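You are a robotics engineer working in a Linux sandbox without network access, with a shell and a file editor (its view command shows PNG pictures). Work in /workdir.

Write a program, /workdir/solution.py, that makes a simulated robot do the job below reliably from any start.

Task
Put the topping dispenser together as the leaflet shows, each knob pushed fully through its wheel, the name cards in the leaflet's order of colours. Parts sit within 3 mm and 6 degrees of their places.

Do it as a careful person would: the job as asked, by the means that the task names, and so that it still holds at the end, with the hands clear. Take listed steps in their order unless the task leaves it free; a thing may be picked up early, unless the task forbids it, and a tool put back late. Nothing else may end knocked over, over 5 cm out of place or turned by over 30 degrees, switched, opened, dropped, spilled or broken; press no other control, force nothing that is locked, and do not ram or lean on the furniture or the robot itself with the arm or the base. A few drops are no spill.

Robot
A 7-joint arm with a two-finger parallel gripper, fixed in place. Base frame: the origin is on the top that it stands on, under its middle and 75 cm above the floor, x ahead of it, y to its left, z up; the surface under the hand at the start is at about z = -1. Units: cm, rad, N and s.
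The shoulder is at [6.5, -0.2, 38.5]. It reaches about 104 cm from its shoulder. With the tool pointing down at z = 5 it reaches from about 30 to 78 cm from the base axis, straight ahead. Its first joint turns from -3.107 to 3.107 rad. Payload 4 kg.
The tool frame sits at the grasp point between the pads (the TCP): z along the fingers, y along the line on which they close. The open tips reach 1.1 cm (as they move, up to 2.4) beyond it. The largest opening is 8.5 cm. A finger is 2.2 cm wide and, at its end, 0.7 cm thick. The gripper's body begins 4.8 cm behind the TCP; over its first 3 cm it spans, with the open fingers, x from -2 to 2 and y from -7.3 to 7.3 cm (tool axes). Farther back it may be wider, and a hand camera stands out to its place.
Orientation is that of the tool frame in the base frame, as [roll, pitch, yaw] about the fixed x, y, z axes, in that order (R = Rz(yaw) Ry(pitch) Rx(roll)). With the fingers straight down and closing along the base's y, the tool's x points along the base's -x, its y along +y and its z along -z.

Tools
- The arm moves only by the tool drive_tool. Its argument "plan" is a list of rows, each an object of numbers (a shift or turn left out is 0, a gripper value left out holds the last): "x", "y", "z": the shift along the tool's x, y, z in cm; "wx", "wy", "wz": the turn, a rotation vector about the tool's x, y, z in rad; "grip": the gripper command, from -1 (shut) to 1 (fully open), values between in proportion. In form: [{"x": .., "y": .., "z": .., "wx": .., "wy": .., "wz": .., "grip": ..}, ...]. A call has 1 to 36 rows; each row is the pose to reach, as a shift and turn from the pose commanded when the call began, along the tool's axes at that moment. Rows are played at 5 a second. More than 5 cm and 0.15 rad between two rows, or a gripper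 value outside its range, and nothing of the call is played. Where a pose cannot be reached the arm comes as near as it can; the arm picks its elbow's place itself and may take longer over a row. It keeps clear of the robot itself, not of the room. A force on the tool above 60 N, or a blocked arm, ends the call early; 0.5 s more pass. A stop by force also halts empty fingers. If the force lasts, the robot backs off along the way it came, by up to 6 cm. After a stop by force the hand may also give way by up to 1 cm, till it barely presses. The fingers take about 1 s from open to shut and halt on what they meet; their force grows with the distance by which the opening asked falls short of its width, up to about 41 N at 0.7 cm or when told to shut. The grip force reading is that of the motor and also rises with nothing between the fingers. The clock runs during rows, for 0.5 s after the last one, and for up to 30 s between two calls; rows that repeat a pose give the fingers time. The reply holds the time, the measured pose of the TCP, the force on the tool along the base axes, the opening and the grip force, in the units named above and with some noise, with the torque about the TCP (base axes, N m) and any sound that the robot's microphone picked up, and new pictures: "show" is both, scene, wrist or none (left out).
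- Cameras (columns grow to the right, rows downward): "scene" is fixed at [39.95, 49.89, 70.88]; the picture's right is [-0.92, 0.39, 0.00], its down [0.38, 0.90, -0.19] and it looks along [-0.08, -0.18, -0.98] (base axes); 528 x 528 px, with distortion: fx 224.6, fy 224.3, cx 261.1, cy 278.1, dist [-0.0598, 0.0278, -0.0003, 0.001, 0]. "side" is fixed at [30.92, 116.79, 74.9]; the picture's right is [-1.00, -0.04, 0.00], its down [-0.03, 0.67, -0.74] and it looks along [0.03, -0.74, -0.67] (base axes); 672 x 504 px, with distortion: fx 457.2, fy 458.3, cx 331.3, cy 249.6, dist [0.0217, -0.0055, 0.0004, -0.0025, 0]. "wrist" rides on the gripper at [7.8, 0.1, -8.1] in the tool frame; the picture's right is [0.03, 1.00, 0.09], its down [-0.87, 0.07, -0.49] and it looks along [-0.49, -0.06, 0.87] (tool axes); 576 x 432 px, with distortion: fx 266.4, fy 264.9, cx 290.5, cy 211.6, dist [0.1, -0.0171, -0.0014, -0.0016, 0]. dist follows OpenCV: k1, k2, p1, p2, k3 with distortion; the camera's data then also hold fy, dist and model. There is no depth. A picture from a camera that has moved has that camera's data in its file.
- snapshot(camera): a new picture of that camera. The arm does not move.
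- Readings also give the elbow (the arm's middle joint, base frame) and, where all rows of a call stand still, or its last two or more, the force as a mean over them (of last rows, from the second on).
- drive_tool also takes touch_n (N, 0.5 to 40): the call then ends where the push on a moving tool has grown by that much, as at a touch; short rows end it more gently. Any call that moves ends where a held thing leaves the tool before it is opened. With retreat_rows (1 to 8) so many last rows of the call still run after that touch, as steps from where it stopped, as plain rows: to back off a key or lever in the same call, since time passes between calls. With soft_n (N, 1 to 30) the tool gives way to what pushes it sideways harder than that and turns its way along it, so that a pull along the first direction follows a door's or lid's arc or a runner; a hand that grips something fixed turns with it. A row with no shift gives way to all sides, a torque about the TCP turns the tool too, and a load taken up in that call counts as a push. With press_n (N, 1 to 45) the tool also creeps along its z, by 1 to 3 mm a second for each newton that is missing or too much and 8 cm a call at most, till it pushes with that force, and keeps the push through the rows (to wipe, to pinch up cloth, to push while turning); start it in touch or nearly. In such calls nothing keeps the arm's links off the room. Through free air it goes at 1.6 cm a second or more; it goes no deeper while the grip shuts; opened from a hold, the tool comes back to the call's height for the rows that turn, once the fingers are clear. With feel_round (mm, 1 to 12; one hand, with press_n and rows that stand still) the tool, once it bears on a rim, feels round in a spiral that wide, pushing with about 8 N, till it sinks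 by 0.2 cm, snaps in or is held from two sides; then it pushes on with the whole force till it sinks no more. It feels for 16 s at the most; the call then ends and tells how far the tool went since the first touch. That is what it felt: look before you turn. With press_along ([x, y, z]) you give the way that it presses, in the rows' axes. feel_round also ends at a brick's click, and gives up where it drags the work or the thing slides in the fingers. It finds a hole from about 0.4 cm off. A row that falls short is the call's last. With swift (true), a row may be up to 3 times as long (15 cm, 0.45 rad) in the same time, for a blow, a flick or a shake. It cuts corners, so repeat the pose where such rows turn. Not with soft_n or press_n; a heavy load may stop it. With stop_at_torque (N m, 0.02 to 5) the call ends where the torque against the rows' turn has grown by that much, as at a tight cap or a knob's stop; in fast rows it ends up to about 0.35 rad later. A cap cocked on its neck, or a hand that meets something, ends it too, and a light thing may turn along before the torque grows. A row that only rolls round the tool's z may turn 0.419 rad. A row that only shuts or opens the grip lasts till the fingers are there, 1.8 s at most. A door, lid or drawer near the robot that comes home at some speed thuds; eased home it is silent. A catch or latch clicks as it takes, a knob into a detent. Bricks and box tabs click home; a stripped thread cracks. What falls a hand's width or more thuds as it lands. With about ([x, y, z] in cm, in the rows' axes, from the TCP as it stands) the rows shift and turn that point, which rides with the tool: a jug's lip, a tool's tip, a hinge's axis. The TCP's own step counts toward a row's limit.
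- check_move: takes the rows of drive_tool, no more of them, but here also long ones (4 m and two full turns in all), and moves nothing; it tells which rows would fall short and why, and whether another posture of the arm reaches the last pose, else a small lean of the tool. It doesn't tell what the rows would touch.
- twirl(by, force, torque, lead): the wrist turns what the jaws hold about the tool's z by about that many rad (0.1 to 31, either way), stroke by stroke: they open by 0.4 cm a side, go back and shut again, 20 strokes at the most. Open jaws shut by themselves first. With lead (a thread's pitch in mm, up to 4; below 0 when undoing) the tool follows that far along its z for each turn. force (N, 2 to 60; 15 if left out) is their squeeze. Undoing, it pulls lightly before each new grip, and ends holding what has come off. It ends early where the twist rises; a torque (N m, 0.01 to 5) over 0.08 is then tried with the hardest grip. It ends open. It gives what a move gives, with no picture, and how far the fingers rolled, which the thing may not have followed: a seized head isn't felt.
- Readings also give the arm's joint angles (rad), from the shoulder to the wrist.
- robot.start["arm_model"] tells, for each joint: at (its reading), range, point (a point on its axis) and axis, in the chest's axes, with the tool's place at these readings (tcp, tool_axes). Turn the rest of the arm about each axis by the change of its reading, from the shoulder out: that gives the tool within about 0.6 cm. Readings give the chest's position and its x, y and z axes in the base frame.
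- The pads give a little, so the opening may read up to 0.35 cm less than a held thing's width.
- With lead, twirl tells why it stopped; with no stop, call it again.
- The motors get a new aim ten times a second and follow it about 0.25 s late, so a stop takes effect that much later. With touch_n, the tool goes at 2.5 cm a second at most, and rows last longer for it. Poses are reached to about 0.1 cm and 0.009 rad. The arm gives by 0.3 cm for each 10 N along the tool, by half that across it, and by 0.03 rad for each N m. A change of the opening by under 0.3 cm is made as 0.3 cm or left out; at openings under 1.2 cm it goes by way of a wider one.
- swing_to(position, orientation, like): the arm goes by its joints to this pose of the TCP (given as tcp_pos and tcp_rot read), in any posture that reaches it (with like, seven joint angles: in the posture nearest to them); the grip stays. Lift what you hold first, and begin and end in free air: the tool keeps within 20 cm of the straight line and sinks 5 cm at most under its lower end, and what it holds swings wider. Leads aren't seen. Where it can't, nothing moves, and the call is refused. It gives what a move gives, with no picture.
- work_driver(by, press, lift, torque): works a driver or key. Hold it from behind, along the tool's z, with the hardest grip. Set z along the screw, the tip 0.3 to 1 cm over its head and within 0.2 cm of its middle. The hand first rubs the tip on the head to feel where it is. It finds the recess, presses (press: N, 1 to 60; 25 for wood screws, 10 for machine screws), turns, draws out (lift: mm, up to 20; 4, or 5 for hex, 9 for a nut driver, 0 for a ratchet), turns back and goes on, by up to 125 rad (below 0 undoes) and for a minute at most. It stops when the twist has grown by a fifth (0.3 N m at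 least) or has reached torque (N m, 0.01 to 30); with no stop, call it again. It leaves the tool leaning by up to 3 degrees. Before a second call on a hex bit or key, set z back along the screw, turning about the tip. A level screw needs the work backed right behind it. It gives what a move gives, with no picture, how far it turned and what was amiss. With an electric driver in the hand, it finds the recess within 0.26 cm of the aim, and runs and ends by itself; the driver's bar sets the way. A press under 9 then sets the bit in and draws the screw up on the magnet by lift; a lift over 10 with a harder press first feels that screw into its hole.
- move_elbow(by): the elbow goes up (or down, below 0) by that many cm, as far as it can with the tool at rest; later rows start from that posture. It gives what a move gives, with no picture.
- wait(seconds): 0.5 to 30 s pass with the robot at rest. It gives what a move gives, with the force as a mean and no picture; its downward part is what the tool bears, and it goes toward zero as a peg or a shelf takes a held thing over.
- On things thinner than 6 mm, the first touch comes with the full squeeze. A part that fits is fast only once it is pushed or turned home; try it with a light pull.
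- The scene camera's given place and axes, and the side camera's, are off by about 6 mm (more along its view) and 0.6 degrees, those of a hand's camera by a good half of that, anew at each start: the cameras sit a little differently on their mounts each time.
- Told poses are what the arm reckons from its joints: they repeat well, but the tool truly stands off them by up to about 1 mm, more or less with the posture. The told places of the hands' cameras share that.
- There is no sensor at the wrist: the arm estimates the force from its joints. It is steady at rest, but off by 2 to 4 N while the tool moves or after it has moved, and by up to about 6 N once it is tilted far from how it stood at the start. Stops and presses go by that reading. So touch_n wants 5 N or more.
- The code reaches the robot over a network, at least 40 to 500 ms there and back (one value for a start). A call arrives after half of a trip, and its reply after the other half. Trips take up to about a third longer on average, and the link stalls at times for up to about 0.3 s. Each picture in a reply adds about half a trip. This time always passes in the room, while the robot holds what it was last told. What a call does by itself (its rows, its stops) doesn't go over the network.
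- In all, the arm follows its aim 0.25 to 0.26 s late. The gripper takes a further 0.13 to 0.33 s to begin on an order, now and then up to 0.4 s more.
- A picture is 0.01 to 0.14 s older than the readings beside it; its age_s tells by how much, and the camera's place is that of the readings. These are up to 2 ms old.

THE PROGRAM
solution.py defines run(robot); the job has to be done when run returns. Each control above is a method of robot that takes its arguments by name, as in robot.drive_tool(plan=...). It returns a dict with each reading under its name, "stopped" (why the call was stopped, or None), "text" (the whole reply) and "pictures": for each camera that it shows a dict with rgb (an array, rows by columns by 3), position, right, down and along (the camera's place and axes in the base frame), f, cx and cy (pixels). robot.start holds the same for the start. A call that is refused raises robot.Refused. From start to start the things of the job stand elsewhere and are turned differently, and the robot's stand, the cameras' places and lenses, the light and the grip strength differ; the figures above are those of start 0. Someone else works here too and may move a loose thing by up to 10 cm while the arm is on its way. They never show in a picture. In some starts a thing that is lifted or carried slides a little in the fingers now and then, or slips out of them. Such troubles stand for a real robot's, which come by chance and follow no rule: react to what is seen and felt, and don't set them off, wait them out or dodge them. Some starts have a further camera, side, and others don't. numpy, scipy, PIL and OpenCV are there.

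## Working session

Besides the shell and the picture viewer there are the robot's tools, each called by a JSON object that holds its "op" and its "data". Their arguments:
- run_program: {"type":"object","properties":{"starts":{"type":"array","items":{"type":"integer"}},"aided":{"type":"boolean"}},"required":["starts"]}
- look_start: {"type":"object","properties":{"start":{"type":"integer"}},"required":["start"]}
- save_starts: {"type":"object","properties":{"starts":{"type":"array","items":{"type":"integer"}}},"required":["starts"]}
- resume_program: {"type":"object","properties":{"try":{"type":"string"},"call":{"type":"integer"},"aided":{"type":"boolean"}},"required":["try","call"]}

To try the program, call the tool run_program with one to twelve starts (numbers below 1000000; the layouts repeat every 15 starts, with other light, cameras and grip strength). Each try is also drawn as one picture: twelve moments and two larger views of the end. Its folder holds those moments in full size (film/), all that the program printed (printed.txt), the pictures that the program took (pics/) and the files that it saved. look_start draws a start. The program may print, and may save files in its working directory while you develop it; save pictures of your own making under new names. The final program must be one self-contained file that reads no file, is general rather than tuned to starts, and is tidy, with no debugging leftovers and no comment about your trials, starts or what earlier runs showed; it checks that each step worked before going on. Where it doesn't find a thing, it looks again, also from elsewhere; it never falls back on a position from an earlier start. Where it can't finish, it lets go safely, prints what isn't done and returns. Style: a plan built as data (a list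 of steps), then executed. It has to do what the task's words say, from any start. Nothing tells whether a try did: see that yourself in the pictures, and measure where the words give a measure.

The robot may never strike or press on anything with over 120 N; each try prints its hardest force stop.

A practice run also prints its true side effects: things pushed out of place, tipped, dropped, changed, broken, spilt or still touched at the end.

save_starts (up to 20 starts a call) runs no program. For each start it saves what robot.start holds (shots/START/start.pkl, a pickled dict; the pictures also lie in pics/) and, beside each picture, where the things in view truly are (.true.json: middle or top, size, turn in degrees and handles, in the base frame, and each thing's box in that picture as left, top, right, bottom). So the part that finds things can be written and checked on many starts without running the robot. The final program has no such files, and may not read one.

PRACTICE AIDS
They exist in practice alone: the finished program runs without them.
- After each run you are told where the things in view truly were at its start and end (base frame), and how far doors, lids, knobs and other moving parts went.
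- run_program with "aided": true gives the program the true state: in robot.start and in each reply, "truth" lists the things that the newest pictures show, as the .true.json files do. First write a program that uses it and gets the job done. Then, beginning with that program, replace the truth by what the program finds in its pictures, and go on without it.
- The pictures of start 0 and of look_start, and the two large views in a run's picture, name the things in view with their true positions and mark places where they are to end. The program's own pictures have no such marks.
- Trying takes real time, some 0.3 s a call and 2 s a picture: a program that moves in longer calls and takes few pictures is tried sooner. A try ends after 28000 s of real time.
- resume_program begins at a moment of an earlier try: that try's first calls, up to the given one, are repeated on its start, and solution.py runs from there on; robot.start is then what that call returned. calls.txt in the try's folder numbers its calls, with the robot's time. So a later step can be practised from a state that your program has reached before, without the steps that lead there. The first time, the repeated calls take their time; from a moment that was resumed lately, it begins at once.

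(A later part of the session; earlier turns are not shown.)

```bash
cd /workdir; sed -n 88,116p src/f_kinds.py; cat src/c_parts.py; cat dev/mk.py; cat dev/ed.py; cat dev/ln.sh; cat dev/res.py
```

```text
                   range(0, 360, 8), sign=leaflet_shape((0, 20.7), (0, 9.5)), glances=3, margin=1.0, count=1)

    catcher = Kind("crumb catcher", catcher_shape(), Shape([box(14.85, 5.6, (0, 1.6))]), range(0, 180, 6),
                   twins=turns(Z, 2), grasps=pinches(-5.45 * Y + 1.15 * Z, Y, 0.3, 2.4, 0.6, [0, -20, 20], turns(Z, 2)),
                   count=1, host=stand, seat=(0, -2.55, STAND_FLOOR), short=(0, -4.5, 0.2), way_in=(0, -5.7, 1.3),
                   pushes=pokes((0, -5.6, 0.7), [10, 17]))

    shape = chute_shape()
    walls = mirrored([box((2.5, 2.8), 2.8, (SPIGOT, CHUTE_TOP))], X) + mirrored([box(2.5, (2, 2.8), (SPIGOT, 6.3)),
                                                                               box(2.5, (2.5, 2.8), (6.3, CHUTE_TOP))], Y)
    chute = Kind("chute", shape, Shape(walls + [box(2.1, 1.6, (0, SPIGOT))]), range(0, 360, 15),
                 lying(shape, upright, turn(X, quarter), turn(X, half)), lookalikes=turns(Z, 4)[:2], twins=turns(Z, 2),
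                 grasps=pinches(4.5 * Z, X, 5.6, 7.2, 1.2, every_lean, turns(Z, 4)[:2]),
                 host=stand, seat=(0, 0, STAND_TOP - SPIGOT), way_in=(0, 0, SPIGOT))

    shape = wheel_shape()
    wheel = Kind("wheel", shape, Shape([prism(polygon(2.3, 6), 1, 1.85), box(0.8, 2.4, 0.8)]), range(0, 180, 20),
                 lying(shape, upright, turn(X, quarter)), lookalikes=turns(Z, 12)[:6],
                 twins=both(turns(Z, 2), turns(Y, 6)),
                 grasps=pinches(1.95 * Z, X, 2.45, 4.0, 0.65, range(-30, 31, 10), turns(Y, 6))
                 + pinches(0 * Z, Y, 4.8, 6.4, 0.9, every_lean, cost=0.5)
                 + pinches(0 * Z, X, 4.6, 6.2, 0.9, every_lean, turns(Y, 3), cost=1.0),
                 host=chute, seat=(0, 0, AXLE_HEIGHT), way_in=(0, 0, 3.6))

    shape = knob_shape()
    knob = Kind("knob", shape, Shape([prism(polygon(1.7, 8), 1, (-4.35, -2.4)), box(0.5, (-2.4, KNOB_TIP), 0.5)]),
                range(0, 360, 12), lying(shape, turn(X, -11 * DEG), upright, turn(X, quarter)), twins=turns(Y, 6),
                lookalikes=[shift(y=KNOB_HEAD) @ turn(Z, k * 14 * DEG) @ shift(y=-KNOB_HEAD) for k in range(-3, 4)],
                wobble=2.5, margin=0.2,

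# ----------------------------------------------------------------------------------------------
# The things of the job. Each stands on z = 0 of its own frame, or has its axis along y.
# In the stand's frame the origin is under the middle hole and the front is towards -y.
# ----------------------------------------------------------------------------------------------

TABLE, TINT = np.array([0.66, 0.78, 0.68]), np.array([0.38, 0.49, 0.48])
BLACK, DARK, GREY = (0.07, 0.07, 0.07), (0.29, 0.29, 0.31), (0.73, 0.76, 0.75)
STEEL, WHITE, GLASS = (0.82, 0.82, 0.85), (0.9, 0.89, 0.88), (0.56, 0.65, 0.7)
RED, BLUE = (0.75, 0.2, 0.15), (0.42, 0.57, 0.75)
CARD_COLOURS = {"orange": (0.9, 0.55, 0.25), "purple": (0.6, 0.3, 0.75), "teal": (0.25, 0.65, 0.65)}

PITCH, STAND_FLOOR, STAND_TOP, RAIL_TOP, SLOT_Y = 10.5, 0.55, 8.6, 7.78, -6.39
CHUTE_TOP, SPIGOT, AXLE_HEIGHT = 6.6, 1.6, 5.1
HOPPER_TOP, COLLAR_DEPTH, LIP = 11.5, 0.7, 0.8
KNOB_TIP, KNOB_SHOULDER, KNOB_HEAD = 4.35, -1.35, -3.38
CARD_NAME = np.array([[(x, 0, z) for x in np.linspace(-2.2, 2.2, 30)] for z in (2.0, 2.15, 2.3)])
LEAFLET_PAGE = shift(z=0.48) @ turn(X, 60 * DEG)
LEAFLET_STRIPS = [(4.9, 2.05, 0), (10.5, 2.05, 0), (16.2, 2.05, 0)]


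def stand_shape():
    def strip(y, z, half_gap, *look):
        return mirrored([box((PITCH + half_gap, 17), y, z, *look), box((half_gap, PITCH - half_gap), y, z, *look)], X)

    top, rail, slot, inside = (7.76, STAND_TOP), (6.3, RAIL_TOP), (SLOT_Y - 0.26, SLOT_Y + 0.26), (STAND_FLOOR, 7.76)
    return Shape([box(17, (-7.12, 4.57), (0.08, STAND_FLOOR), BLACK), box(15.2, (3.2, 4.57), inside, DARK)]
                 + mirrored([box((15.2, 17), (-5.45, 4.57), inside, DARK)], X)
                 + [box(17, (1.7, 4.57), top, DARK), box(17, (-4.49, -1.7), top, DARK)] + strip(1.7, top, 2.2, DARK)
                 + [box(17, (-7.12, slot[0]), rail, STEEL, SHINY), box(17, (slot[1], -4.49), rail, STEEL, SHINY),
                    box(17, slot, (6.3, 6.4), BLACK)] + strip(slot, rail, 2.88, STEEL, SHINY)
                 + [box(15.1, (-4.4, 3.1), (4.4, 4.5), (0.12, 0.12, 0.12), VAGUE)], 0.5)


def catcher_shape():
    sides = [box(14.2, (5.3, 5.6), (0, 1.6), WHITE), box((14.55, 14.85), 4.95, (0, 1.6), WHITE)]
    return Shape([prism(rounded(14.8, 5.55, 0.8), 2, (0, 0.25), WHITE)] + mirrored(sides[:1], Y)
                 + mirrored(sides[1:], X), 0.6)


def chute_shape():
    walls = (SPIGOT, CHUTE_TOP)
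    cheek = prism([(2.42, 3), (2.42, 6.3), (1.5, 6.3), (0.86, 5.4), (0.86, 3)], 1, (2.0, 2.5), GREY)
    return Shape(mirrored([box((2.5, 2.8), 2.8, walls, GREY)], X) + mirrored([cheek], X, Y)
                 + mirrored([box(2.5, (2.5, 2.8), walls, GREY), box(0.86, (2.0, 2.5), (3, 4.24), GREY)], Y)
                 + [box(2.5, 2.5, (SPIGOT, 2), (0.28, 0.29, 0.28)), box(1.7, 1.2, (2, 2.01), BLACK),
                    box(2.1, 1.6, (0, SPIGOT), GREY)], 0.3, gloom=0.75)


def wheel_shape():
    return Shape([prism(polygon(0.84, 12), 1, 2.4, RED), prism(polygon(0.52, 6), 1, 2.41, BLACK)]
                 + turned([box((0.7, 2.3), 1.85, 0.11, RED)], Y, 6), 0.3)


def knob_shape():
    shaft = [(polygon(0.5, 6), KNOB_SHOULDER), (polygon(0.5, 6), KNOB_TIP - 0.7), (polygon(0.23, 6), KNOB_TIP)]
    return Shape([prism(polygon(1.62, 24), 1, (-4.35, -2.4), (0.17, 0.17, 0.17)), loft(1, shaft, STEEL, SHINY),
                  prism(polygon(0.68, 12), 1, (-2.4, KNOB_SHOULDER), (0.17, 0.17, 0.17))], 0.2)


def hopper_shape():
    funnel = [([(-3.23, 3.23), (3.23, 3.23), (2.4, 2.4), (-2.4, 2.4)], 1.15),
              ([(-4.3, 4.3), (4.3, 4.3), (4, 4), (-4, 4)], 3.5)]
    return Shape(turned([loft(2, funnel, finish=CLEAR), box(4.0, (4.0, 4.3), (3.5, HOPPER_TOP - 0.03), finish=CLEAR),
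                         box(3.9, (4.0, 4.3), (HOPPER_TOP - 0.02, HOPPER_TOP), GLASS),
                         box(3.23, (2.9, 3.23), (0, COLLAR_DEPTH), BLACK),
                         box(3.23, (2.4, 3.23), (COLLAR_DEPTH, 1.14), BLACK)], Z, 4), 0.4)


def lid_shape():
    lip = [(itertools.product(span(half), span(half)), z) for half, z in ((3.75, 0), (3.9, 0.35), (3.9, 0.87))]
    return Shape([prism(rounded(4.4, 4.4, 0.57), 2, (0.87, 1.25), (0.36, 0.36, 0.38), SHINY), loft(2, lip, DARK),
                  prism(polygon(0.75, 8), 2, (1.25, 1.9), DARK), prism(polygon(1.15, 12), 2, (1.9, 3.02), DARK),
                  prism(polygon(1.03, 16), 2, (3.02, 3.44), STEEL, SHINY)], 0.3)


def card_shape(colour):
    return Shape([box(2.8, 0.2, (0, 3.4), colour, SHINY)], 0.2)


def tray_shape():
    return Shape([box(11.5, (-12.2, -1), (0, 0.6), BLUE), box(11.5, 1, (0, 1.7), BLUE),
                  box(10.5, (-4.9, -4), (0.6, 1.8), BLUE)], 0.8)


def on_leaflet(pieces):
    return [piece.placed(LEAFLET_PAGE) for piece in pieces]


def leaflet_shape(x=20.7, y=(0, 30.2)):
    return Shape(on_leaflet([box(x, y, (-0.2, 0), WHITE, SHINY), box((1.3, 19.7), (3.1, 8), (0, 0.01), DARK)]), 0.8)


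def tip_reach(opening):
    """How far the fingertips stand beyond the TCP."""
    return 1.1 + math.sqrt(32.66 - (opening / 2 - 0.62) ** 2) - math.sqrt(32.66 - (4.25 - 0.62) ** 2)


def fingers(opening):
    tip, half = tip_reach(opening), opening / 2
    pad = [(x * side, tip - z) for side in (-1, 1) for x, z in ((1.1, 3.75), (1.1, 0.45), (0.65, 0))]
    back = [(half + 0.65, tip - 0.4), (half + 1.35, tip - 1.1), (half + 1.35, tip - 4), (half + 0.65, tip - 4)]
    link = [(half - 0.1, tip - 3.8), (half + 1.4, tip - 3.8), (half + 3.1, tip - 4.6), (6.3 + half / 4.25, -7.5),
            (6.3 + half / 4.25, -9.5), (0.3, -9.5)]
    return mirrored([prism(pad, 1, (half, half + 0.65), (0.2, 0.2, 0.2)), prism(back, 0, 1.1, finish=VAGUE),
                     prism(link, 0, 2, finish=VAGUE)], Y) + [box(2, 4, (-11, -4.8), finish=VAGUE)]


@functools.lru_cache(maxsize=None)
def finger_shape(opening):
    return Shape(fingers(opening), 0.25)


@functools.lru_cache(maxsize=None)
def hand_shape(opening):
    """The fingers, the gripper's body, its cameras and the wrist."""
    return Shape([Piece(piece.corners) for piece in fingers(opening)]
                 + [prism(polygon(4.0, 8), 2, (-16, -8.8)), prism(polygon(5.0, 8), 2, (-35, -16)),
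                    box((3, 10.3), 1.8, (-12.5, -8.3)), box((3.5, 8), 4.6, (-17.5, -14.3)),
                    box((-5.6, -2.9), 2, (-12.6, -8.3))], 1.2)
"""mk.py [final] : self-contained solution, instrumented unless final"""
import sys,glob,re
src=''.join(open(f).read() for f in sorted(glob.glob('/workdir/src/*.py')))
def cut(f,name):
    s=open('/workdir/dev/'+f).read(); m=re.search(r'^(def|class) '+name+r'\b.*?(?=^\S)',s+'\nX',re.S|re.M) ; a=m.start(); b=re.search(r'^\S',s[a+1:].split('\n',1)[1]+'\nX',re.M).start()
    return s[a:s.index('\n',a)+1+b]
if 'final' not in sys.argv:
    src+='\nimport os,pickle,time,traceback\nnp.set_printoptions(precision=3,suppress=True,linewidth=170)\n'+cut('lib.py','Proxy')+''.join(cut('harness.py',n) for n in ('fmt','save_state','instrument'))+'''
_run=run
def run(robot):
  r=Proxy(robot); r.colours=None; instrument(r)
  try: _run(r)
  except Exception as e:
    r.say(traceback.format_exc()); print(repr(e))
'''
open('/workdir/solution.py','w').write(src)
def sub(f,a,b,n=1):
    f='/workdir/'+(f if '/' in f else 'src/'+f)
    s=open(f).read(); assert s.count(a)>=1,(f,a); assert n==0 or s.count(a)==1,(f,a,'many'); open(f,'w').write(s.replace(a,b))
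#!/bin/bash
# ln.sh run from to  (call numbers)
awk -v a="$2" -v b="$3" '{n=substr($1,2)+0} n>=a && n<=b' /workdir/runs/$1/log.txt | if [ -z "$ALL" ]; then grep -v "swing_to.*[0-9] *$" | awk '!/drive_tool/ || /touch_n|press_n|soft_n|stopped|left/'; else cat; fi | sed "s/{'position.*} //; s/the force on the tool changed by as much.*/TOUCH/; s/drive_tool//; s/{'touch_n': \([0-9]*\)}/t\1/; s/-0\.00/0/g; s/0\.00/0/g; s/-0\.0 /0 /g; s/ 0\.0 / 0 /g; s/ [0-9]*s\]//; s/  */ /g" | cut -c1-${W:-150}
import sys,pickle
run,k=sys.argv[1],int(sys.argv[2]); end=int(sys.argv[3]) if len(sys.argv)>3 else 99; tag=sys.argv[4] if len(sys.argv)>4 else f'step{k}'
n=pickle.load(open(f'/workdir/runs/{run}/mine/{tag}.pkl','rb'))['n']; print('call',n)
open('/workdir/solution.py','w').write(f'''import sys
sys.path.insert(0,'/workdir/dev')
from harness import *
def run(robot):
  r=Proxy(robot,{n}); h,S=load_state('/workdir/runs/{run}/mine/{tag}.pkl',r); r.hand=h; instrument(r); j=job_from(h); r.colours=S['colours']
  try:
    if {'again' in tag}: j.recover(make_plan(r.colours)[{k}])
    for step in make_plan(r.colours)[{k}:{end}]:
        why=j.carry_out(step)
        if why: print('NOT DONE',step,why)
    j.finish()
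  except Exception as e:
    r.say(traceback.format_exc()); print(repr(e))
''')
```

```bash
cd /workdir; cat dev/harness.py; cat dev/mock.py; ls runs | tail -20
```

```text
from lib import *
import lib,traceback,time
R=None
def fmt(d): return ' '.join(f'{x:.2f}' for x in d[:3])+' / '+' '.join(f'{x/DEG:.1f}' for x in d[3:])
def name(t): return getattr(getattr(t,'kind',None),'name',type(t).__name__)
def save_state(h,tag,**extra):
    B=h.bench
    pickle.dump(dict(parts=[(p.kind.name,p.pose,p.bay,p.on is not None) for p in B.parts],table=B.table,spots=B.spots,foreign=B.foreign,cam=h.camera.pose,mount=h.mount,grip=h.arm.grip,
        reply={k:v for k,v in h.arm.reply.items() if k!='pictures'},held=h.held and (h.held.kind.name,h.held.pose),**extra),open(f'mine/{tag}.pkl','wb'))
def load_state(f,robot=None):
    S=pickle.load(open(f,'rb')); B=Bench(); B.parts=[Part(KINDS[n],p) for n,p,_,_ in S['parts']]; B.table=S['table']; B.spots=S.get('spots',[]); B.foreign=S.get('foreign',B.foreign)
    B.stand=(B.of(STAND)+[None])[0]
    for p,(_,_,bay,on) in zip(B.parts,S['parts']): p.bay=bay; p.on=B.stand if on else None
    h=Hand.__new__(Hand); h.bench=B; h.camera=Camera(); h.camera.pose=S['cam']; h.mount=S['mount']; h.held=S['held'] and Part(KINDS[S['held'][0]],S['held'][1])
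    h.arm=Arm.__new__(Arm); h.arm.robot=robot; h.arm.grip=S['grip']; h.arm.holding=False; h.arm.note(dict(S['reply'],stopped=None))
    h.arm.holding=bool(h.held)
    return h,S
def instrument(r):
    def wrap(cls,m,after):
        f=getattr(cls,m)
        def g(self,*a,**k):
            post=after(self,*a)
            try: out=f(self,*a,**k)
            except Trouble as t:
                if not getattr(t,'said',0):
                    r.say('TROUBLE in',m,str(t)); t.said=1
                if m=='advance': print(f'[{r.n}] {a[0]}: {t}')
                raise
            if callable(post): post(out)
            return out
        setattr(cls,m,g)
    def keep():
        if os.path.exists(f'mine/{r.n:03d}.png'): save_state(r.hand,f'{r.n:03d}')
    def held(s,v,*a):
        p=s.hand.held.pose
        return lambda o:(r.say('  held',o and round(o,2),fmt(difference(inverse(s.hand.held.pose),inverse(p)))),keep())
    def stand(s,v):
        a=s.bench.stand.pose
        return lambda o:(r.say('  stand',round(o,2),fmt(difference(a,s.bench.stand.pose))),keep())
    def host(s,v,step):
        h=s.bench.host(step.kind,step.bay); b=h.pose
        if h is not s.bench.stand: return lambda o:(r.say('  host',round(o,2),fmt(difference(b,h.pose))),keep())
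    def settle(s,part,views,*a):
        p=part.pose
        if part not in s.parts: return lambda o:setattr(part,'merit',o)
        return lambda o:(r.say('  settle',part.kind.name,round(o,2),fmt(difference(p,part.pose))),keep())
    wrap(Fitter,'see_held',held); wrap(Fitter,'see_host',host); wrap(Fitter,'see_stand',stand); wrap(Bench,'settle',settle)
    wrap(Fitter,'measure',lambda s,step,p,*a:lambda o:(r.say('  measure',step,round(o,2),fmt(s.bench.off_seat(p))),keep()))
    wrap(Fitter,'grip',lambda s,p,g:r.say(' take',p.kind.name,p.place[:3,3].round(1),'tilt',round(tilt(p.place@g.pose)/DEG),'w',g.width))
    def ins(s,step,twin,*a):
        tool=s.tool_for(step,twin); r.say(' insert tilt',round(tilt(tool)/DEG),tool[:3,3].round(2)); seat=s.bench.seat(step.kind,step.bay); n=r.n
        return lambda o:r.say(' inserted',step,'probes',(r.n-n+2)//4,((s.arm.pose[:3,3]-tool[:3,3])@seat[:3,:3]).round(2))
    wrap(Fitter,'insert',ins); wrap(Fitter,'lay_down',lambda s,p:r.say(' lay_down',p[:3,3].round(1)))
    def drive(s,step,twin):
        r.drive=(s.bench.seat(KNOB,step.bay),twin@inverse(s.hand.held.pose),[]); r.say(' drive tilt',round(tilt(s.arm.pose)/DEG))
        return lambda o:r.say(' driven',*r.drive[2])
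    def stroke(s,step):
        seat,grasp,L=r.drive; arm=s.arm; d=[difference(seat,p@inverse(grasp)) for p in (arm.pose,arm.aim)]; f=np.array(arm.reply['force'])@seat[:3,:3]
        def post(o):
            L.append(f'{o[0]:.{1+(o[0]<0.7)}f}/{o[1]:.0f}/{o[2]:.0f}'); r.say(f'    push arm {d[0][1]:.2f} short {o[0]:.2f} lean {o[1]:.1f} kink {o[2]:.1f} dip {-d[1][3]/DEG:.1f} F {-f[1]:.0f} give {d[1][1]-d[0][1]:.2f}'); keep()
        return post
    wrap(Fitter,'drive_home',drive); wrap(Fitter,'see_knob_and_chute',stroke)
    wrap(Fitter,'see_wheel',lambda s,*a:lambda o:s.hand.held and r.say(f'  wheel {o[0]:.2f} {o[1]/DEG:.0f}'))
    wrap(Bench,'search',lambda s,k,*a:lambda o:(len(a)<3 or a[2]) and r.say(' search',k.name,[(p.middle.round(0).tolist(),np.round(getattr(p,'merit',0),2).tolist()) for p in o],f'cpu {time.process_time():.0f}'))
    for c,m in ((Hand,'go'),(Hand,'look_at'),(Fitter,'advance'),(Fitter,'put_aside')): wrap(c,m,lambda *a:None)
    wrap(Survey,'look_again',lambda s,p:(r.say(' look_again',p.round(1)),save_state(s.hand,f'again{r.n}',n=r.n,colours=r.colours)))
    wrap(Survey,'read_colours',lambda s:lambda o:(setattr(r,'colours',o),r.say(o)))
    def step(s,st):
        k=r.k=make_plan(r.colours).index(st,r.__dict__.get('k',0)); r.say('STEP',k,st,time.strftime('%H:%M:%S')); save_state(s.hand,f'step{k}',colours=r.colours,n=r.n)
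    wrap(Job,'carry_out',step); wrap(Job,'finish',lambda s:(r.say('FINISH'),save_state(s.hand,'step99',colours=r.colours,n=r.n)))
    wrap(Hand,'look',lambda s:lambda o:(setattr(r,'hand',s),keep()))
def job_from(h):
    j=Job.__new__(Job); j.bench,j.hand,j.survey,j.fitter=h.bench,h,Survey(h),Fitter(h); return j
def scene_at(run,n):
    """the view of call n, with the state after its fits"""
    d,R=records(run); h,S=load_state(f'{d}/mine/{n:03d}.pkl'); p=picture(d,R,n)
    v=View(p,h.camera,[Body(finger_shape(round(h.arm.opening,1)),told_pose(p)@inverse(h.mount))]); v.n=n
    if h.held: h.held.on=v.riders[0]
    return h,v
def show(run,ns,cols=3,sc=0.9,out='a.png',zoom=1,raw=False):
    ims=[]
    for n in ns:
        r=run
        if isinstance(n,tuple): r,n=n
        h,v=scene_at(r,n); P=h.bench.parts+[h.held]*bool(h.held)
        im=overlay(v,[] if raw else [p for p in P if p.kind not in (ROBOT,LEAFLET)],P,sc=zoom,crop=False)
        if zoom>1:
            c=np.int32(v.project(apply(v.riders[0].pose,(0,0,4)))*zoom); x,y=np.clip(c-(288,216),0,np.array(im.shape[1::-1])-(576,432)); im=np.ascontiguousarray(im[y:y+432,x:x+576])
        cv2.putText(im,f'{r} {n}',(5,20),0,0.6,(255,0,255),2); ims.append(im)
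    mont(ims,cols,sc,out)
def crops(run,ns,box,sc=2,cols=3,out='a.png',gamma=0.8):
    d,R=records(run); ims=[]
    for n in ns:
        im=np.ascontiguousarray(picture(d,R,n)['rgb'][box[1]:box[3],box[0]:box[2]]); im=cv2.resize(im,None,fx=sc,fy=sc,interpolation=cv2.INTER_CUBIC); im=(255*(im/255.)**gamma).astype(np.uint8); cv2.putText(im,f'{n}',(5,20),0,0.6,(255,0,255),2); ims.append(im)
    mont(ims,cols,1,out)
def wire(v,pieces,pose=np.eye(4),im=None,col=(255,0,255),gamma=0.6):
    if im is None: im=np.ascontiguousarray((255*(v.rgb/255.)**gamma).astype(np.uint8))
    for pc in pieces:
        for a,b in pc.edges():
            q=v.project(apply(pose,np.linspace(a,b,40))); ok=v.shows(q,-50)
            for i in range(39):
                if ok[i] and ok[i+1]: cv2.line(im,tuple(np.int32(q[i]+.5)),tuple(np.int32(q[i+1]+.5)),col,1)
    return im
from harness import *
class Mock:
    Refused=KeyError; n=0; t=0
    def __init__(s,run,n):
        d,R=records(run); s.pic=picture(d,R,n); s.h,S=load_state(f'{d}/mine/{n:03d}.pkl',s); s.reply=dict(S['reply'],stopped=None); s.pose=s.h.arm.pose; s.hand=s.h
    def say(s,*a): print(*a)
    def out(s): return dict(s.reply,tcp_pos=s.pose[:3,3],tcp_rot=Rotation.from_matrix(s.pose[:3,:3]).as_euler('xyz'),**{'joint angles':joints_for(s.pose)})
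    def drive_tool(s,plan,**k):
        s.pose=nudged(s.pose,np.array([plan[-1].get(k,0) for k in ('x','y','z','wx','wy','wz')])); return s.out()
    def swing_to(s,position,orientation,like): s.pose=frame(position,Rotation.from_euler('xyz',orientation).as_matrix()); return s.out()
    def snapshot(s,camera): return dict(pictures=dict(wrist=s.pic))
031_start37
032_start39
032_start44
033_start44
034_start44
035_start44
036_start44
037_start44
038_start38
038_start40
038_start41
038_start42
039_start38
039_start41
039_start42
039_start43
039_start45
039_start46
039_start47
039_start48
```

```bash
cd /workdir; cat src/d_view.py; sed -n 1,109p src/b_shape.py
```

```text
# ----------------------------------------------------------------------------------------------
# Pictures, and finding shapes in them
# ----------------------------------------------------------------------------------------------

class Camera:
    """A camera's error of mounting: its true pose is its told pose times pose."""

    def __init__(self):
        self.pose = np.eye(4)


class Body:
    """A shape at a pose, which is given in the frame of what it rides on, else in the base frame."""

    def __init__(self, shape, pose, on=None):
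        self.shape, self.pose, self.on = shape, pose, on

    @property
    def place(self):
        return self.pose if self.on is None else self.on.place @ self.pose

    def ride(self, carrier):
        """Stays where it is, but from now on moves with a carrier, or with none."""
        self.pose, self.on = self.place if carrier is None else inverse(carrier.place) @ self.place, carrier


def told_pose(picture):
    return frame(picture["position"], orthonormal(np.array([picture["right"], picture["down"], picture["along"]]).T))


class View:
    def __init__(self, picture, camera, riders=()):
        self.told, self.camera, self.riders = told_pose(picture), camera, list(riders)
        self.focal = np.array([picture["f"], picture.get("fy", picture["f"])])
        self.centre = np.array([picture["cx"], picture["cy"]])
        self.dist = np.array(picture.get("dist", np.zeros(5)), float)
        self.rgb = np.ascontiguousarray(picture["rgb"], np.uint8)
        self.size = np.array(self.rgb.shape[1::-1])

    @property
    def pose(self):
        return self.told @ self.camera.pose

    def levelled(self):
        """The picture, scaled so that the commonest bright greenish colour becomes the table's."""
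        colours = cv2.blur(self.rgb, (5, 5))[::6, ::6].reshape(-1, 3) + 1.0
        logs = np.log(colours)
        features = np.c_[logs[:, 1] / 0.2, (logs[:, 1] - logs[:, 0]) / 0.03, (logs[:, 1] - logs[:, 2]) / 0.03]
        weights = np.clip(logs[:, 1] - logs[:, 0], 1e-3, 0.1) * colours[:, 1] ** 2
        nearness = np.exp(-0.5 * cdist(features[::13], features, "sqeuclidean")) * weights
        likeliest = nearness[nearness.sum(1).argmax()]
        return cv2.GaussianBlur(self.rgb * np.float32(TABLE * likeliest.sum() / (likeliest @ colours)), (0, 0), 0.8)

    @property
    def table_mask(self):
        """Where the picture is even and has the table's tint."""
        colours, window = cv2.blur(self.levelled, (3, 3)), np.ones((7, 7), np.uint8)
        spread = cv2.morphologyEx(np.log(colours[..., 1] + 0.05), cv2.MORPH_GRADIENT, window)
        return np.uint8((np.linalg.norm(tint(colours) - tint(TABLE), axis=2) < 0.06) & (spread < 0.12)
                        & (colours[..., 1] > 0.35))

    def pixels(self, local):
        """Where points given in the camera's frame show; far outside if they don't."""
        depth = np.maximum(local[..., 2], 1e-3)
        x, y = local[..., 0] / depth, local[..., 1] / depth
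        r2 = x * x + y * y
        k1, k2, p1, p2, k3 = self.dist
        gain = 1 + r2 * (k1 + r2 * (k2 + r2 * k3))
        bent = np.stack([x * gain + 2 * p1 * x * y + p2 * (r2 + 2 * x * x),
                         y * gain + p1 * (r2 + 2 * y * y) + 2 * p2 * x * y], -1)
        return np.where((r2 < 2.6)[..., None], bent * self.focal + self.centre, -1000.0)

    def project(self, points):
        return self.pixels(apply(inverse(self.pose), points))

    def shows(self, pixels, margin=3):
        return ((pixels >= margin) & (pixels < self.size - 1 - margin)).all(-1)

    def trace(self, rays, bodies):
        """The range, expected colour and finish of what lies along rays (base frame)."""
        eye = self.pose[:3, 3]
        ranges, veils, colours = np.full(len(rays), 1e3), np.full(len(rays), 1e3), np.tile(TABLE, (len(rays), 1))
        finishes = np.full(len(rays), NOTHING)
        for body in bodies:
            pose, shape = body.place, body.shape
            towards = apply(pose, shape.middle) - eye
            near = np.flatnonzero(towards @ towards - np.maximum(rays @ towards, 0) ** 2 < shape.radius ** 2)
            if len(near):
                reach, piece, plane, veil = shape.cast(apply(inverse(pose), eye), rays[near] @ pose[:3, :3])
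                first = reach < ranges[near]
                light = 0.55 + 0.45 * np.clip(plane[first, :3] @ pose[2, :3], 0, 1)
                light[plane[first] @ (*shape.middle, 1) > 1] *= shape.gloom
                hit, piece = near[first], piece[first]
                ranges[hit], finishes[hit] = reach[first], shape.finishes[piece]
                colours[hit] = shape.colours[piece] * light[:, None]
                veils[near] = np.minimum(veils[near], veil)
        tinted = veils < ranges
        colours[tinted] = 0.4 * colours[tinted] + 0.6 * TINT
        return ranges, colours, np.where(tinted & (finishes == NOTHING), CLEAR, finishes)

    def astride(self, local, offsets, bodies):
        """Traces rays that pass either side of points in the camera's frame, by some offsets in pixels."""
        across = np.c_[offsets, np.zeros(len(local))] * local[:, 2:] / self.focal[0]
        rays = unit(np.vstack([local + across, local - across])) @ self.pose[:3, :3].T
        return [np.stack(np.split(part, 2)) for part in self.trace(rays, bodies)]

    def share_seen(self, points, bodies=()):
        """The share of some points that are in the picture and not hidden."""
        sight = points - self.pose[:3, 3]
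        ranges = self.trace(unit(sight), [*bodies, *self.riders])[0]
        return np.mean(self.shows(self.project(points)) & (ranges > np.linalg.norm(sight, axis=1) - 1))

    def expect(self, points, bodies):
        """The colour and finish that should show in line with a grid of points."""
        _, colours, finishes = self.trace(unit(points.reshape(-1, 3) - self.pose[:3, 3]), bodies)
        return colours.reshape(points.shape).astype(np.float32), finishes.reshape(points.shape[:-1])


def sample(image, pixels):
    pixels = pixels.astype(np.float32)
    return cv2.remap(image, pixels[..., 0], pixels[..., 1], cv2.INTER_LINEAR, borderMode=cv2.BORDER_REPLICATE)


def hue(colours):
    return colours - colours.mean(-1, keepdims=True)


def tint(colours):
    """The part of a colour that shade doesn't change."""
    return hue(np.log(colours + 0.05))


def vivid(colours):
    """Colours with their hue stressed, since shade changes it less than brightness."""
    return colours + 1.5 * hue(colours)


def matches(view, body, yaws, slide, others, ground):
    """Turns a body about the vertical and slides it by up to slide cm; returns the best (score, pose) pairs.

    ground: the bodies on which it lies, if not on the table.
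    """
    cell = max(0.28, body.shape.radius / 24)
    rim, room = round(1.0 / cell), math.ceil(slide / cell)
    ticks = np.arange(-room - rim - int(body.shape.radius / cell), room + rim + int(body.shape.radius / cell) + 1) * cell
    middle = apply(body.place, body.shape.middle)
    points = middle + np.stack([*np.meshgrid(ticks, ticks), np.zeros((len(ticks),) * 2)], -1)
    pixels = view.project(points)
    known, finishes = view.expect(points, list(others) + view.riders)
    seen = vivid(sample(view.levelled, pixels) - known)
    seen[(finishes == VAGUE) | ~view.shows(pixels)] = 0
    seen += np.random.default_rng(0).normal(0, 0.03, seen.shape).astype(np.float32)
    best, best_yaw = np.zeros((2 * room + 1,) * 2, np.float32), np.zeros((2 * room + 1,) * 2)
    inner = points[room:-room, room:-room]
    background = view.expect(inner, ground)[0]
    for yaw in yaws:
        trial = Body(body.shape, frame(middle) @ turn(Z, yaw) @ moved(body.place, -middle))
        colours = view.expect(inner, [trial, *ground])[0] - background
        if not colours.any():
            continue
        mask = cv2.dilate(np.uint8(colours.any(2)), np.ones((2 * rim + 1,) * 2, np.uint8))
        left, top, width, height = cv2.boundingRect(mask)
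        cut = np.s_[top:top + height, left:left + width]
        score = cv2.matchTemplate(seen[top:top + height + 2 * room, left:left + width + 2 * room],
                                  vivid(cv2.GaussianBlur(colours, (0, 0), 0.7))[cut], cv2.TM_CCOEFF_NORMED,
                                  mask=mask[cut])
        best_yaw[score > best] = yaw
        best = np.fmax(best, score)
    peaks = np.argwhere((best == cv2.dilate(best, np.ones((9, 9), np.uint8))) & (best > 0.3))
    return [(float(best[row, column]), frame(middle + ((column - room) * cell, (row - room) * cell, 0))
             @ turn(Z, best_yaw[row, column]) @ moved(body.place, -middle)) for row, column in peaks]


class Outline:
    """The edge points of a body that a view should show, with the colour step expected at each."""

    def __init__(self, view, body, others, most=400):
        self.view, self.body = view, body
        self.points, self.tangents = body.shape.points, body.shape.tangents
        local, pixels, normals = self.locate()
        inside = np.flatnonzero(view.shows(pixels))
        if body not in view.riders:
            inside = inside[(view.astride(local[inside], 6 * normals[inside], view.riders)[2] == NOTHING).all(0)]
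        local, scene = local[inside], [body] + [other for other in [*others, *view.riders] if other is not body]
        ranges, colours, finishes = view.astride(local, 0.6 * normals[inside], scene)
        step = colours[0] - colours[1]
        contrast, shiny = np.linalg.norm(vivid(step), axis=1), (finishes == SHINY).any(0)
        behind, vague = ranges - 0.988 * np.linalg.norm(local, axis=1), finishes == VAGUE
        keep = np.flatnonzero((behind > np.where(vague, 3, -0.05)).all(0) & (contrast > np.where(shiny, 0.1, 0.2)))
        if len(keep) > most:
            keep = keep[np.linspace(0, len(keep) - 1, most).astype(int)]
        self.points, self.tangents, self.found = (rows[inside[keep]] for rows in (self.points, self.tangents, pixels))
        # Either side of an edge may be the brighter one on metal, on glass and between strong colours.
        self.step, self.tint_step = unit(step)[keep], (tint(colours[0]) - tint(colours[1]))[keep]
        self.coloured = np.linalg.norm(self.tint_step, axis=1) > 0.28
        glassy = (finishes.min(0, initial=VAGUE) == NOTHING) & (finishes.max(0, initial=NOTHING) == CLEAR)
        self.either_way = (shiny & (contrast < 0.7) | glassy | vague.any(0))[keep] | self.coloured

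    def locate(self):
        to_camera = inverse(self.view.pose) @ self.body.place
        local = apply(to_camera, self.points)
        pixels = self.view.pixels(local)
        along = unit(self.view.pixels(local + 0.01 * self.tangents @ to_camera[:3, :3].T) - pixels)
        return local, pixels, along[:, ::-1] * (1, -1)

    def profiles(self, reach):
        """The colours across each point, every half pixel, and how well they step as expected."""
        _, pixels, normals = self.locate()
        spots = pixels[:, None] + np.arange(-reach - 3, reach + 3.01, 0.5)[:, None] * normals[:, None]
        colours = sum(sample(self.view.rgb, spots + slide * normals[:, None, ::-1] * (1, -1)).astype(np.float32)
                      for slide in (-1, 0, 1)) / 3
        slope, tinting = (cv2.filter2D(values, -1, np.array([[-1, -3, -3, 0, 3, 3, 1]]) / 12.0)[:, 5:-5]
                          for values in (colours, tint(colours / 255)))
        slope = np.where(self.either_way[:, None], np.linalg.norm(slope, axis=2) - 1.5,
                         np.einsum("nkc,nc->nk", slope, self.step))
        share = np.einsum("nkc,nc->nk", tinting, self.tint_step) / ((self.tint_step ** 2).sum(1, keepdims=True) + 1e-9)
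        slope[self.coloured] *= np.clip(share[self.coloured] / 0.1, 0, 1)
        before, here, after = slope[:, :-2], slope[:, 1:-1], slope[:, 2:]
        return colours, np.where((here > before) & (here >= after) & (here > 3), here, 0)

    def search(self, reach):
        """Finds for each point the likeliest step within reach (pixels); sets found and strength."""
        _, pixels, normals = self.locate()
        colours, steps = self.profiles(reach)
        rows, offsets = np.arange(len(pixels)), np.arange(-reach, reach + 0.01, 0.5)
        best = (np.sqrt(steps) * np.exp(-0.5 * (offsets / (0.7 * reach)) ** 2)).argmax(1)
        self.strength = np.minimum(steps[rows, best] / 12, 1)
        # A lens blurs light itself, so the middle of a step is taken from the squares of the values.
        rises = np.diff(colours[rows[:, None], best[:, None] + np.arange(13)] ** 2, axis=1)
        rises = np.maximum(np.einsum("nkc,nc->nk", rises, unit(rises[:, 3:-3].sum(1))), 1e-6)
        ticks, middle = np.arange(-2.75, 3, 0.5), np.zeros(len(rows))
        for _ in range(4):
            weights = rises * np.exp(-0.5 * ((ticks - middle[:, None]) / 1.2) ** 2)
            middle = weights @ ticks / weights.sum(1)
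        self.found = pixels + np.where(self.strength > 0, offsets[best] + middle, 0)[:, None] * normals

    def residuals(self):
        """Misses in pixels, and their derivatives by the body's pose and by the camera's."""
        local, pixels, normals = self.locate()
        flat = local[:, :2] / local[:, 2:]
        gain = self.view.focal[0] / local[:, 2:] * (1 + 2 * self.view.dist[0] * (flat ** 2).sum(1, keepdims=True))
        by_local = gain * np.c_[normals, -(normals * flat).sum(1)]
        by_point = by_local @ (inverse(self.view.pose) @ self.body.place)[:3, :3]
        return (((self.found - pixels) * normals).sum(1), np.c_[by_point, np.cross(self.points, by_point)],
                -np.c_[by_local, np.cross(local, by_local)])

    def agreement(self):
        """How many points lie on an edge of the picture."""
        self.search(2)
        return float((np.minimum(2 * self.strength, 1) * (np.abs(self.residuals()[0]) < 1.2)).sum())


class Belief:
    """Where a body or camera is thought to be, and by how much it may be off, along and about some frame's axes."""

    def __init__(self, thing, cm, degrees, about=None):
        self.thing, self.pose = thing, thing.pose
        spread = np.r_[np.broadcast_to(cm, 3), np.broadcast_to(degrees, 3) * DEG]
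        self.root = (np.eye(6) if about is None else adjoint(inverse(about) @ thing.pose)) / spread[:, None]


DRAWS = np.vstack([np.zeros(6), np.random.default_rng(0).normal(size=(1500, 6))])


def seek(views, belief, others, reach=14):
    """Moves a body to the best of many poses drawn from a belief. Returns the share of edge points that it suits."""
    body, rates, merits = belief.thing, [np.zeros((0, 6))], [np.zeros((0, 4 * reach + 1))]
    for outline in (Outline(view, body, others, 300 // len(views)) for view in views):
        if len(outline.points):
            rates.append(outline.residuals()[1])
            merits.append(np.sqrt(np.minimum(outline.profiles(reach)[1] / 12, 1)))
    spread, best = np.linalg.inv(belief.root), np.zeros(6)
    rates, merits = np.float32(2 * np.vstack(rates) @ spread), np.pad(np.vstack(merits), ((0, 0), (6, 6)))
    for scale, count, slack in ((1.0, 1500, 5), (0.3, 500, 3), (0.1, 200, 3)):
        table = np.float32(np.max([np.roll(merits, k, 1) * (1 - (k / (slack + 1)) ** 2) for k in range(-slack, slack + 1)], 0))
        draws = best + scale * DRAWS[:count]
        columns = np.clip(rates @ np.float32(draws.T) + (2 * reach + 6.5), 0, table.shape[1] - 1).astype(np.int32)
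        shares = np.take_along_axis(table, columns, 1).sum(0) / (len(table) + 10)
        best = draws[(shares - 0.004 * (draws ** 2).sum(1)).argmax()]
    body.pose = nudged(body.pose, spread @ best)
    return shares.max()


def fit(sightings, beliefs, others=(), reaches=(3, 2.5, 2)):
    """Moves the things of the beliefs till the bodies' edges meet those in the views.

    sightings: pairs of a view and a body. Returns the share of edge points that agree.
    """
    slots = {id(belief.thing): slice(6 * k, 6 * k + 6) for k, belief in enumerate(beliefs)}
    outlines = []
    for stage, reach in enumerate(reaches):
        if stage in (0, len(reaches) - 2):
            outlines = [Outline(view, body, others) for view, body in sightings]
            outlines = [outline for outline in outlines if len(outline.points)]
        for outline in outlines:
            outline.search(reach)
        for _ in range(2):
            normal, pull = np.zeros((6 * len(beliefs),) * 2), np.zeros(6 * len(beliefs))
            for belief in beliefs:
                slot, information = slots[id(belief.thing)], belief.root.T @ belief.root
                normal[slot, slot] += information
                pull[slot] += information @ difference(belief.thing.pose, belief.pose)
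            for outline in outlines:
                miss, by_body, by_camera = outline.residuals()
                jacobian = np.zeros((len(miss), len(pull)))
                by_carrier = by_body @ adjoint(inverse(outline.body.pose))
                for thing, part in ((outline.body, by_body), (outline.body.on, by_carrier),
                                    (outline.view.camera, by_camera)):
                    if id(thing) in slots:
                        jacobian[:, slots[id(thing)]] = part
                weight = 0.3 * outline.strength / (1 + (miss / (0.35 * reach)) ** 2)
                normal += jacobian.T @ (jacobian * weight[:, None])
                pull += jacobian.T @ (miss * weight)
            step = np.linalg.solve(normal, pull)
            for belief in beliefs:
                belief.thing.pose = nudged(belief.thing.pose, step[slots[id(belief.thing)]])
    return sum(outline.agreement() for outline in outlines) / (sum(len(outline.points) for outline in outlines) + 10)


def refit(views, belief, others, reach=14):
    """Seeks a body and fits it. Returns the share of edge points that agree."""
    seek(views, belief, others, reach)
    return fit([(view, belief.thing) for view in views], [belief], others)


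def ranked(outcomes):
    """Entries that begin with a score, the best first."""
    return sorted(outcomes, key=lambda outcome: -outcome[0])

# ----------------------------------------------------------------------------------------------
# Shapes: unions of convex pieces, each with its rough colour
# ----------------------------------------------------------------------------------------------

NOTHING, MATT, SHINY, CLEAR, VAGUE = range(5)


class Piece:
    """The convex hull of some corners. A clear piece tints what is behind it; a vague one only hides it."""

    def __init__(self, corners, colour=(0, 0, 0), finish=MATT):
        self.corners, self.colour, self.finish = np.array(corners, float), np.array(colour, float), finish
        planes = ConvexHull(self.corners).equations
        self.planes = planes[np.unique(planes.round(4) + 0.0, axis=0, return_index=True)[1]]

    def edges(self):
        on_face = np.abs(self.corners @ self.planes[:, :3].T + self.planes[:, 3]) < 1e-4
        shared = on_face.astype(int) @ on_face.T
        return [(self.corners[i], self.corners[j]) for i, j in zip(*np.nonzero(np.triu(shared, 1) >= 2))]

    def placed(self, pose):
        return Piece(apply(pose, self.corners), self.colour, self.finish)


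def span(extent):
    return (-extent, extent) if np.isscalar(extent) else extent


def box(x, y, z, *look, **kind):
    return Piece(list(itertools.product(span(x), span(y), span(z))), *look, **kind)


def loft(axis, sections, *look, **kind):
    """The hull of outlines that lie across the axis with that index, given as (outline, place) pairs."""
    return Piece([np.insert(np.array(point, float), axis, place) for outline, place in sections for point in outline],
                 *look, **kind)


def prism(outline, axis, extent, *look, **kind):
    return loft(axis, [(outline, end) for end in span(extent)], *look, **kind)


def polygon(radius, sides):
    angles = np.arange(sides) * 2 * math.pi / sides
    return radius * np.c_[np.cos(angles), np.sin(angles)]


def rounded(half_x, half_y, radius):
    return [(arc + (half_x - radius, half_y - radius)) * signs
            for signs in itertools.product((1, -1), (1, -1)) for arc in polygon(radius, 8)[:3]]


def turned(pieces, axis, count):
    return [piece.placed(pose) for pose in turns(axis, count) for piece in pieces]


def mirrored(pieces, *axes):
    for axis in axes:
        pieces = pieces + [piece.placed(frame(axes=np.eye(3) - 2 * np.outer(axis, axis))) for piece in pieces]
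    return pieces


class Shape:
    """Pieces, with points along their edges. Faces that look inwards get the share gloom of the light."""

    def __init__(self, pieces, spacing=1.0, gloom=1.0):
        self.pieces, self.gloom = pieces, gloom
        self.corners = np.vstack([piece.corners for piece in pieces])
        self.low, self.high = self.corners.min(0), self.corners.max(0)
        self.middle, self.radius = (self.low + self.high) / 2, np.linalg.norm(self.high - self.low) / 2
        self.planes = np.vstack([piece.planes for piece in pieces]).astype(np.float32)
        self.first = np.cumsum([0] + [len(piece.planes) for piece in pieces[:-1]])
        self.colours = np.array([piece.colour for piece in pieces])
        self.finishes = np.array([piece.finish for piece in pieces])
        points, tangents = [np.zeros((0, 3))], [np.zeros((0, 3))]
        for a, b in (edge for piece in pieces if piece.finish != VAGUE for edge in piece.edges()):
            count = int(np.linalg.norm(b - a) / spacing + 0.75)
            points.append(a + np.outer((np.arange(count) + 0.5) / max(count, 1), b - a))
            tangents.append(np.tile(unit(b - a), (count, 1)))
        points = np.vstack(points)
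        keep = self.distance(points) > -0.02
        self.points, self.tangents = points[keep], np.vstack(tangents)[keep]
        self.skin = np.vstack([self.points, self.corners])

    def distance(self, points):
        """A lower bound of each point's distance from the shape, below 0 inside it."""
        heights = self.planes[:, :3] @ points.astype(np.float32).T + self.planes[:, 3:]
        return np.maximum.reduceat(heights, self.first).min(0)

    def gap(self, other, pose, most):
        """The room between this shape and another at a pose in its frame, up to most."""
        for shape, points in ((self, apply(pose, other.skin)), (other, apply(inverse(pose), self.skin))):
            near = ((points > shape.low - most) & (points < shape.high + most)).all(1)
            most = shape.distance(points[near]).min(initial=most)
        return most

    def cast(self, origin, rays):
        """For each ray the range of its first solid hit, the piece and plane there, and that of a clear hit."""
        rate = self.planes[:, :3] @ rays.astype(np.float32).T + np.float32(1e-9)
        reach = -(self.planes[:, :3] @ origin + self.planes[:, 3]).astype(np.float32)[:, None] / rate
        entries = np.where(rate < 0, reach, -np.inf)
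        enter = np.maximum.reduceat(entries, self.first)
        leave = np.minimum.reduceat(np.where(rate > 0, reach, np.inf), self.first)
        ranges = np.where((enter < leave) & (enter > 0), enter, np.inf)
        veil = ranges[self.finishes == CLEAR].min(0, initial=np.inf)
        ranges[self.finishes == CLEAR] = np.inf
        nearest = ranges.min(0)
        return nearest, ranges.argmin(0), self.planes[(entries == nearest).argmax(0)], veil
```

View /workdir/v/a.png

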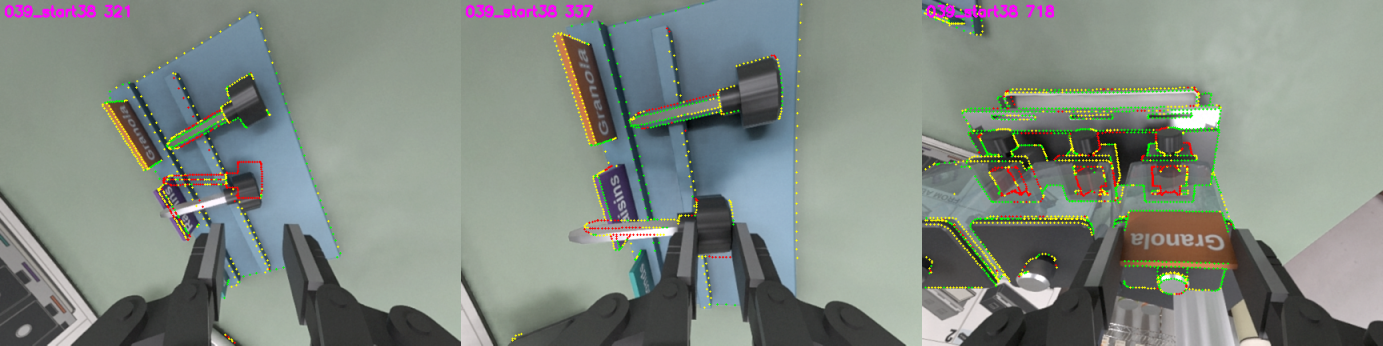

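```bash
cd /workdir; cat runs/039_start46/printed.txt | head -30; grep -n "STEP 0\|STEP 1 " runs/039_start46/log.txt; W=130 dev/ln.sh 039_start46 60 200 | grep -v snapshot | head -90
```

```text
[68] crumb catcher (middle): the stand isn't where it was
[80] crumb catcher (middle): no grasp brings it there
[88] crumb catcher (middle): no grasp brings it there
[96] crumb catcher (middle): no grasp brings it there
[104] crumb catcher (middle): no grasp brings it there
[688] teal card (right): it slipped out of the fingers
[718] teal card (right): it isn't where it was
[743] teal card (right): it isn't where it was
[768] teal card (right): it isn't where it was
[793] teal card (right): it isn't where it was
[815] crumb catcher (middle): no grasp brings it there
[823] crumb catcher (middle): no grasp brings it there
[832] crumb catcher (middle): no grasp brings it there
[840] crumb catcher (middle): no grasp brings it there
Not done: crumb catcher (middle): no grasp brings it there.
Not done: teal card (right): it isn't where it was.
58:[47 136s] STEP 0 crumb catcher (middle) 14:15:43
281:[112 264s] STEP 1 lids within reach 14:17:44
[60 held 0.58 0.04 -0.02 1.07 / 0.4 8.0 -0.4
[60 stand 0.32 0 0 0 / 0 0.0 0.0
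[61 4 t9 [45.69 19.32 7.25] F [2.0, -5.8, -1.6] w 0.32 40.1 stopped in row 4: TOUCH
[63 held 0.58 0.16 0.02 0.90 / 0.3 1.8 0.5
[63 stand 0.16 0 0 0 / 0 0.0 0.0
[64 3 t9 [45.86 19.38 8.21] F [3.7, -9.6, -6.9] w 0.43 41.4 
[64 insert tilt 13 [39.54 20.35 6.8 ]
[66 32 t8 [42.52 20.13 7.47] F [0.1, -5.8, -5.5] w 0.32 40.3 stopped in row 18: TOUCH
[68 held 0.51 0.06 -0.01 0.45 / 0.4 2.9 -0.1
[68 TROUBLE in see_stand the stand isn't where it was
[69 3 t6 [45.91 19.89 7.6 ] F [0.8, -5.2, -2.4] w 0.32 40.5 
[71 look_again [45.9 19.9 8.2]
[80 settle lid 0.79 0.03 0.05 -0.01 / 0.1 0.2 -0.5
[80 settle lid 0.8 0.05 -0.04 0 / -0.1 0.2 -0.2
[80 settle chute 0.81 0.07 0.04 -0.02 / 0.1 -0.1 -0.1
[80 settle crumb catcher 0.36 0.64 -0.56 -0.01 / 0.1 -0.3 1.0
[80 settle stand 0 0 0 0 / 0 0.0 0.0
[80 search stand [([35.0, 22.0, 4.0], 0.85)] cpu 84
[80 search tray [] cpu 84
[80 search crumb catcher [([41.0, 21.0, 1.0], 0.75)] cpu 85
[80 search lid [] cpu 85
[80 search chute [] cpu 85
[80 search wheel [] cpu 85
[80 search hopper [] cpu 85
[80 search orange card [] cpu 85
[80 search orange card [] cpu 85
[80 search purple card [] cpu 85
[80 search purple card [] cpu 85
[80 search teal card [] cpu 85
[80 search teal card [] cpu 85
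[80 search knob [] cpu 85
[80 search knob [] cpu 85
[80 search tray [] cpu 85
[80 search crumb catcher [] cpu 85
[80 search lid [] cpu 85
[80 search chute [] cpu 85
[80 search wheel [] cpu 85
[80 search hopper [] cpu 85
[80 search orange card [] cpu 85
[80 search orange card [] cpu 85
[80 search purple card [] cpu 85
[80 search purple card [] cpu 85
[80 search teal card [] cpu 85
[80 search teal card [] cpu 85
[80 search knob [] cpu 85
[80 search knob [] cpu 85
[80 TROUBLE in advance no grasp brings it there
[80 look_again [39.6 18.3 23.5]
[88 settle stand 0.84 0 0.05 0 / 0 0.2 0.1
[88 search tray [] cpu 86
[88 search crumb catcher [] cpu 86
[88 search lid [] cpu 86
[88 search chute [] cpu 86
[88 search wheel [] cpu 86
[88 search hopper [] cpu 86
[88 search orange card [] cpu 86
[88 search orange card [] cpu 86
[88 search purple card [] cpu 86
[88 search purple card [] cpu 86
[88 search teal card [] cpu 86
[88 search teal card [] cpu 86
[88 search knob [] cpu 86
[88 search knob [] cpu 86
[88 search tray [] cpu 86
[88 search crumb catcher [] cpu 86
[88 search lid [] cpu 86
[88 search chute [] cpu 86
[88 search wheel [] cpu 86
[88 search hopper [] cpu 86
[88 search orange card [] cpu 86
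[88 search orange card [] cpu 86
[88 search purple card [] cpu 86
[88 search purple card [] cpu 86
[88 search teal card [] cpu 86
[88 search teal card [] cpu 86
[88 search knob [] cpu 86
[88 search knob [] cpu 86
[88 TROUBLE in advance no grasp brings it there
[88 look_again [34.4 23.3 23.2]
[96 settle knob 0.83 0.04 0.03 0.03 / 0.7 0.4 0.9
[96 settle knob 0.75 0.06 0.03 0.01 / 0.1 -2.2 0.4
[96 settle stand 0.86 -0.01 -0.02 0 / -0.1 0.1 -0.0
[96 search tray [] cpu 88
[96 search crumb catcher [] cpu 88
[96 search lid [] cpu 88
[96 search chute [] cpu 88
[96 search wheel [] cpu 88
[96 search hopper [] cpu 88
[96 search orange card [] cpu 88
[96 search orange card [] cpu 88
```

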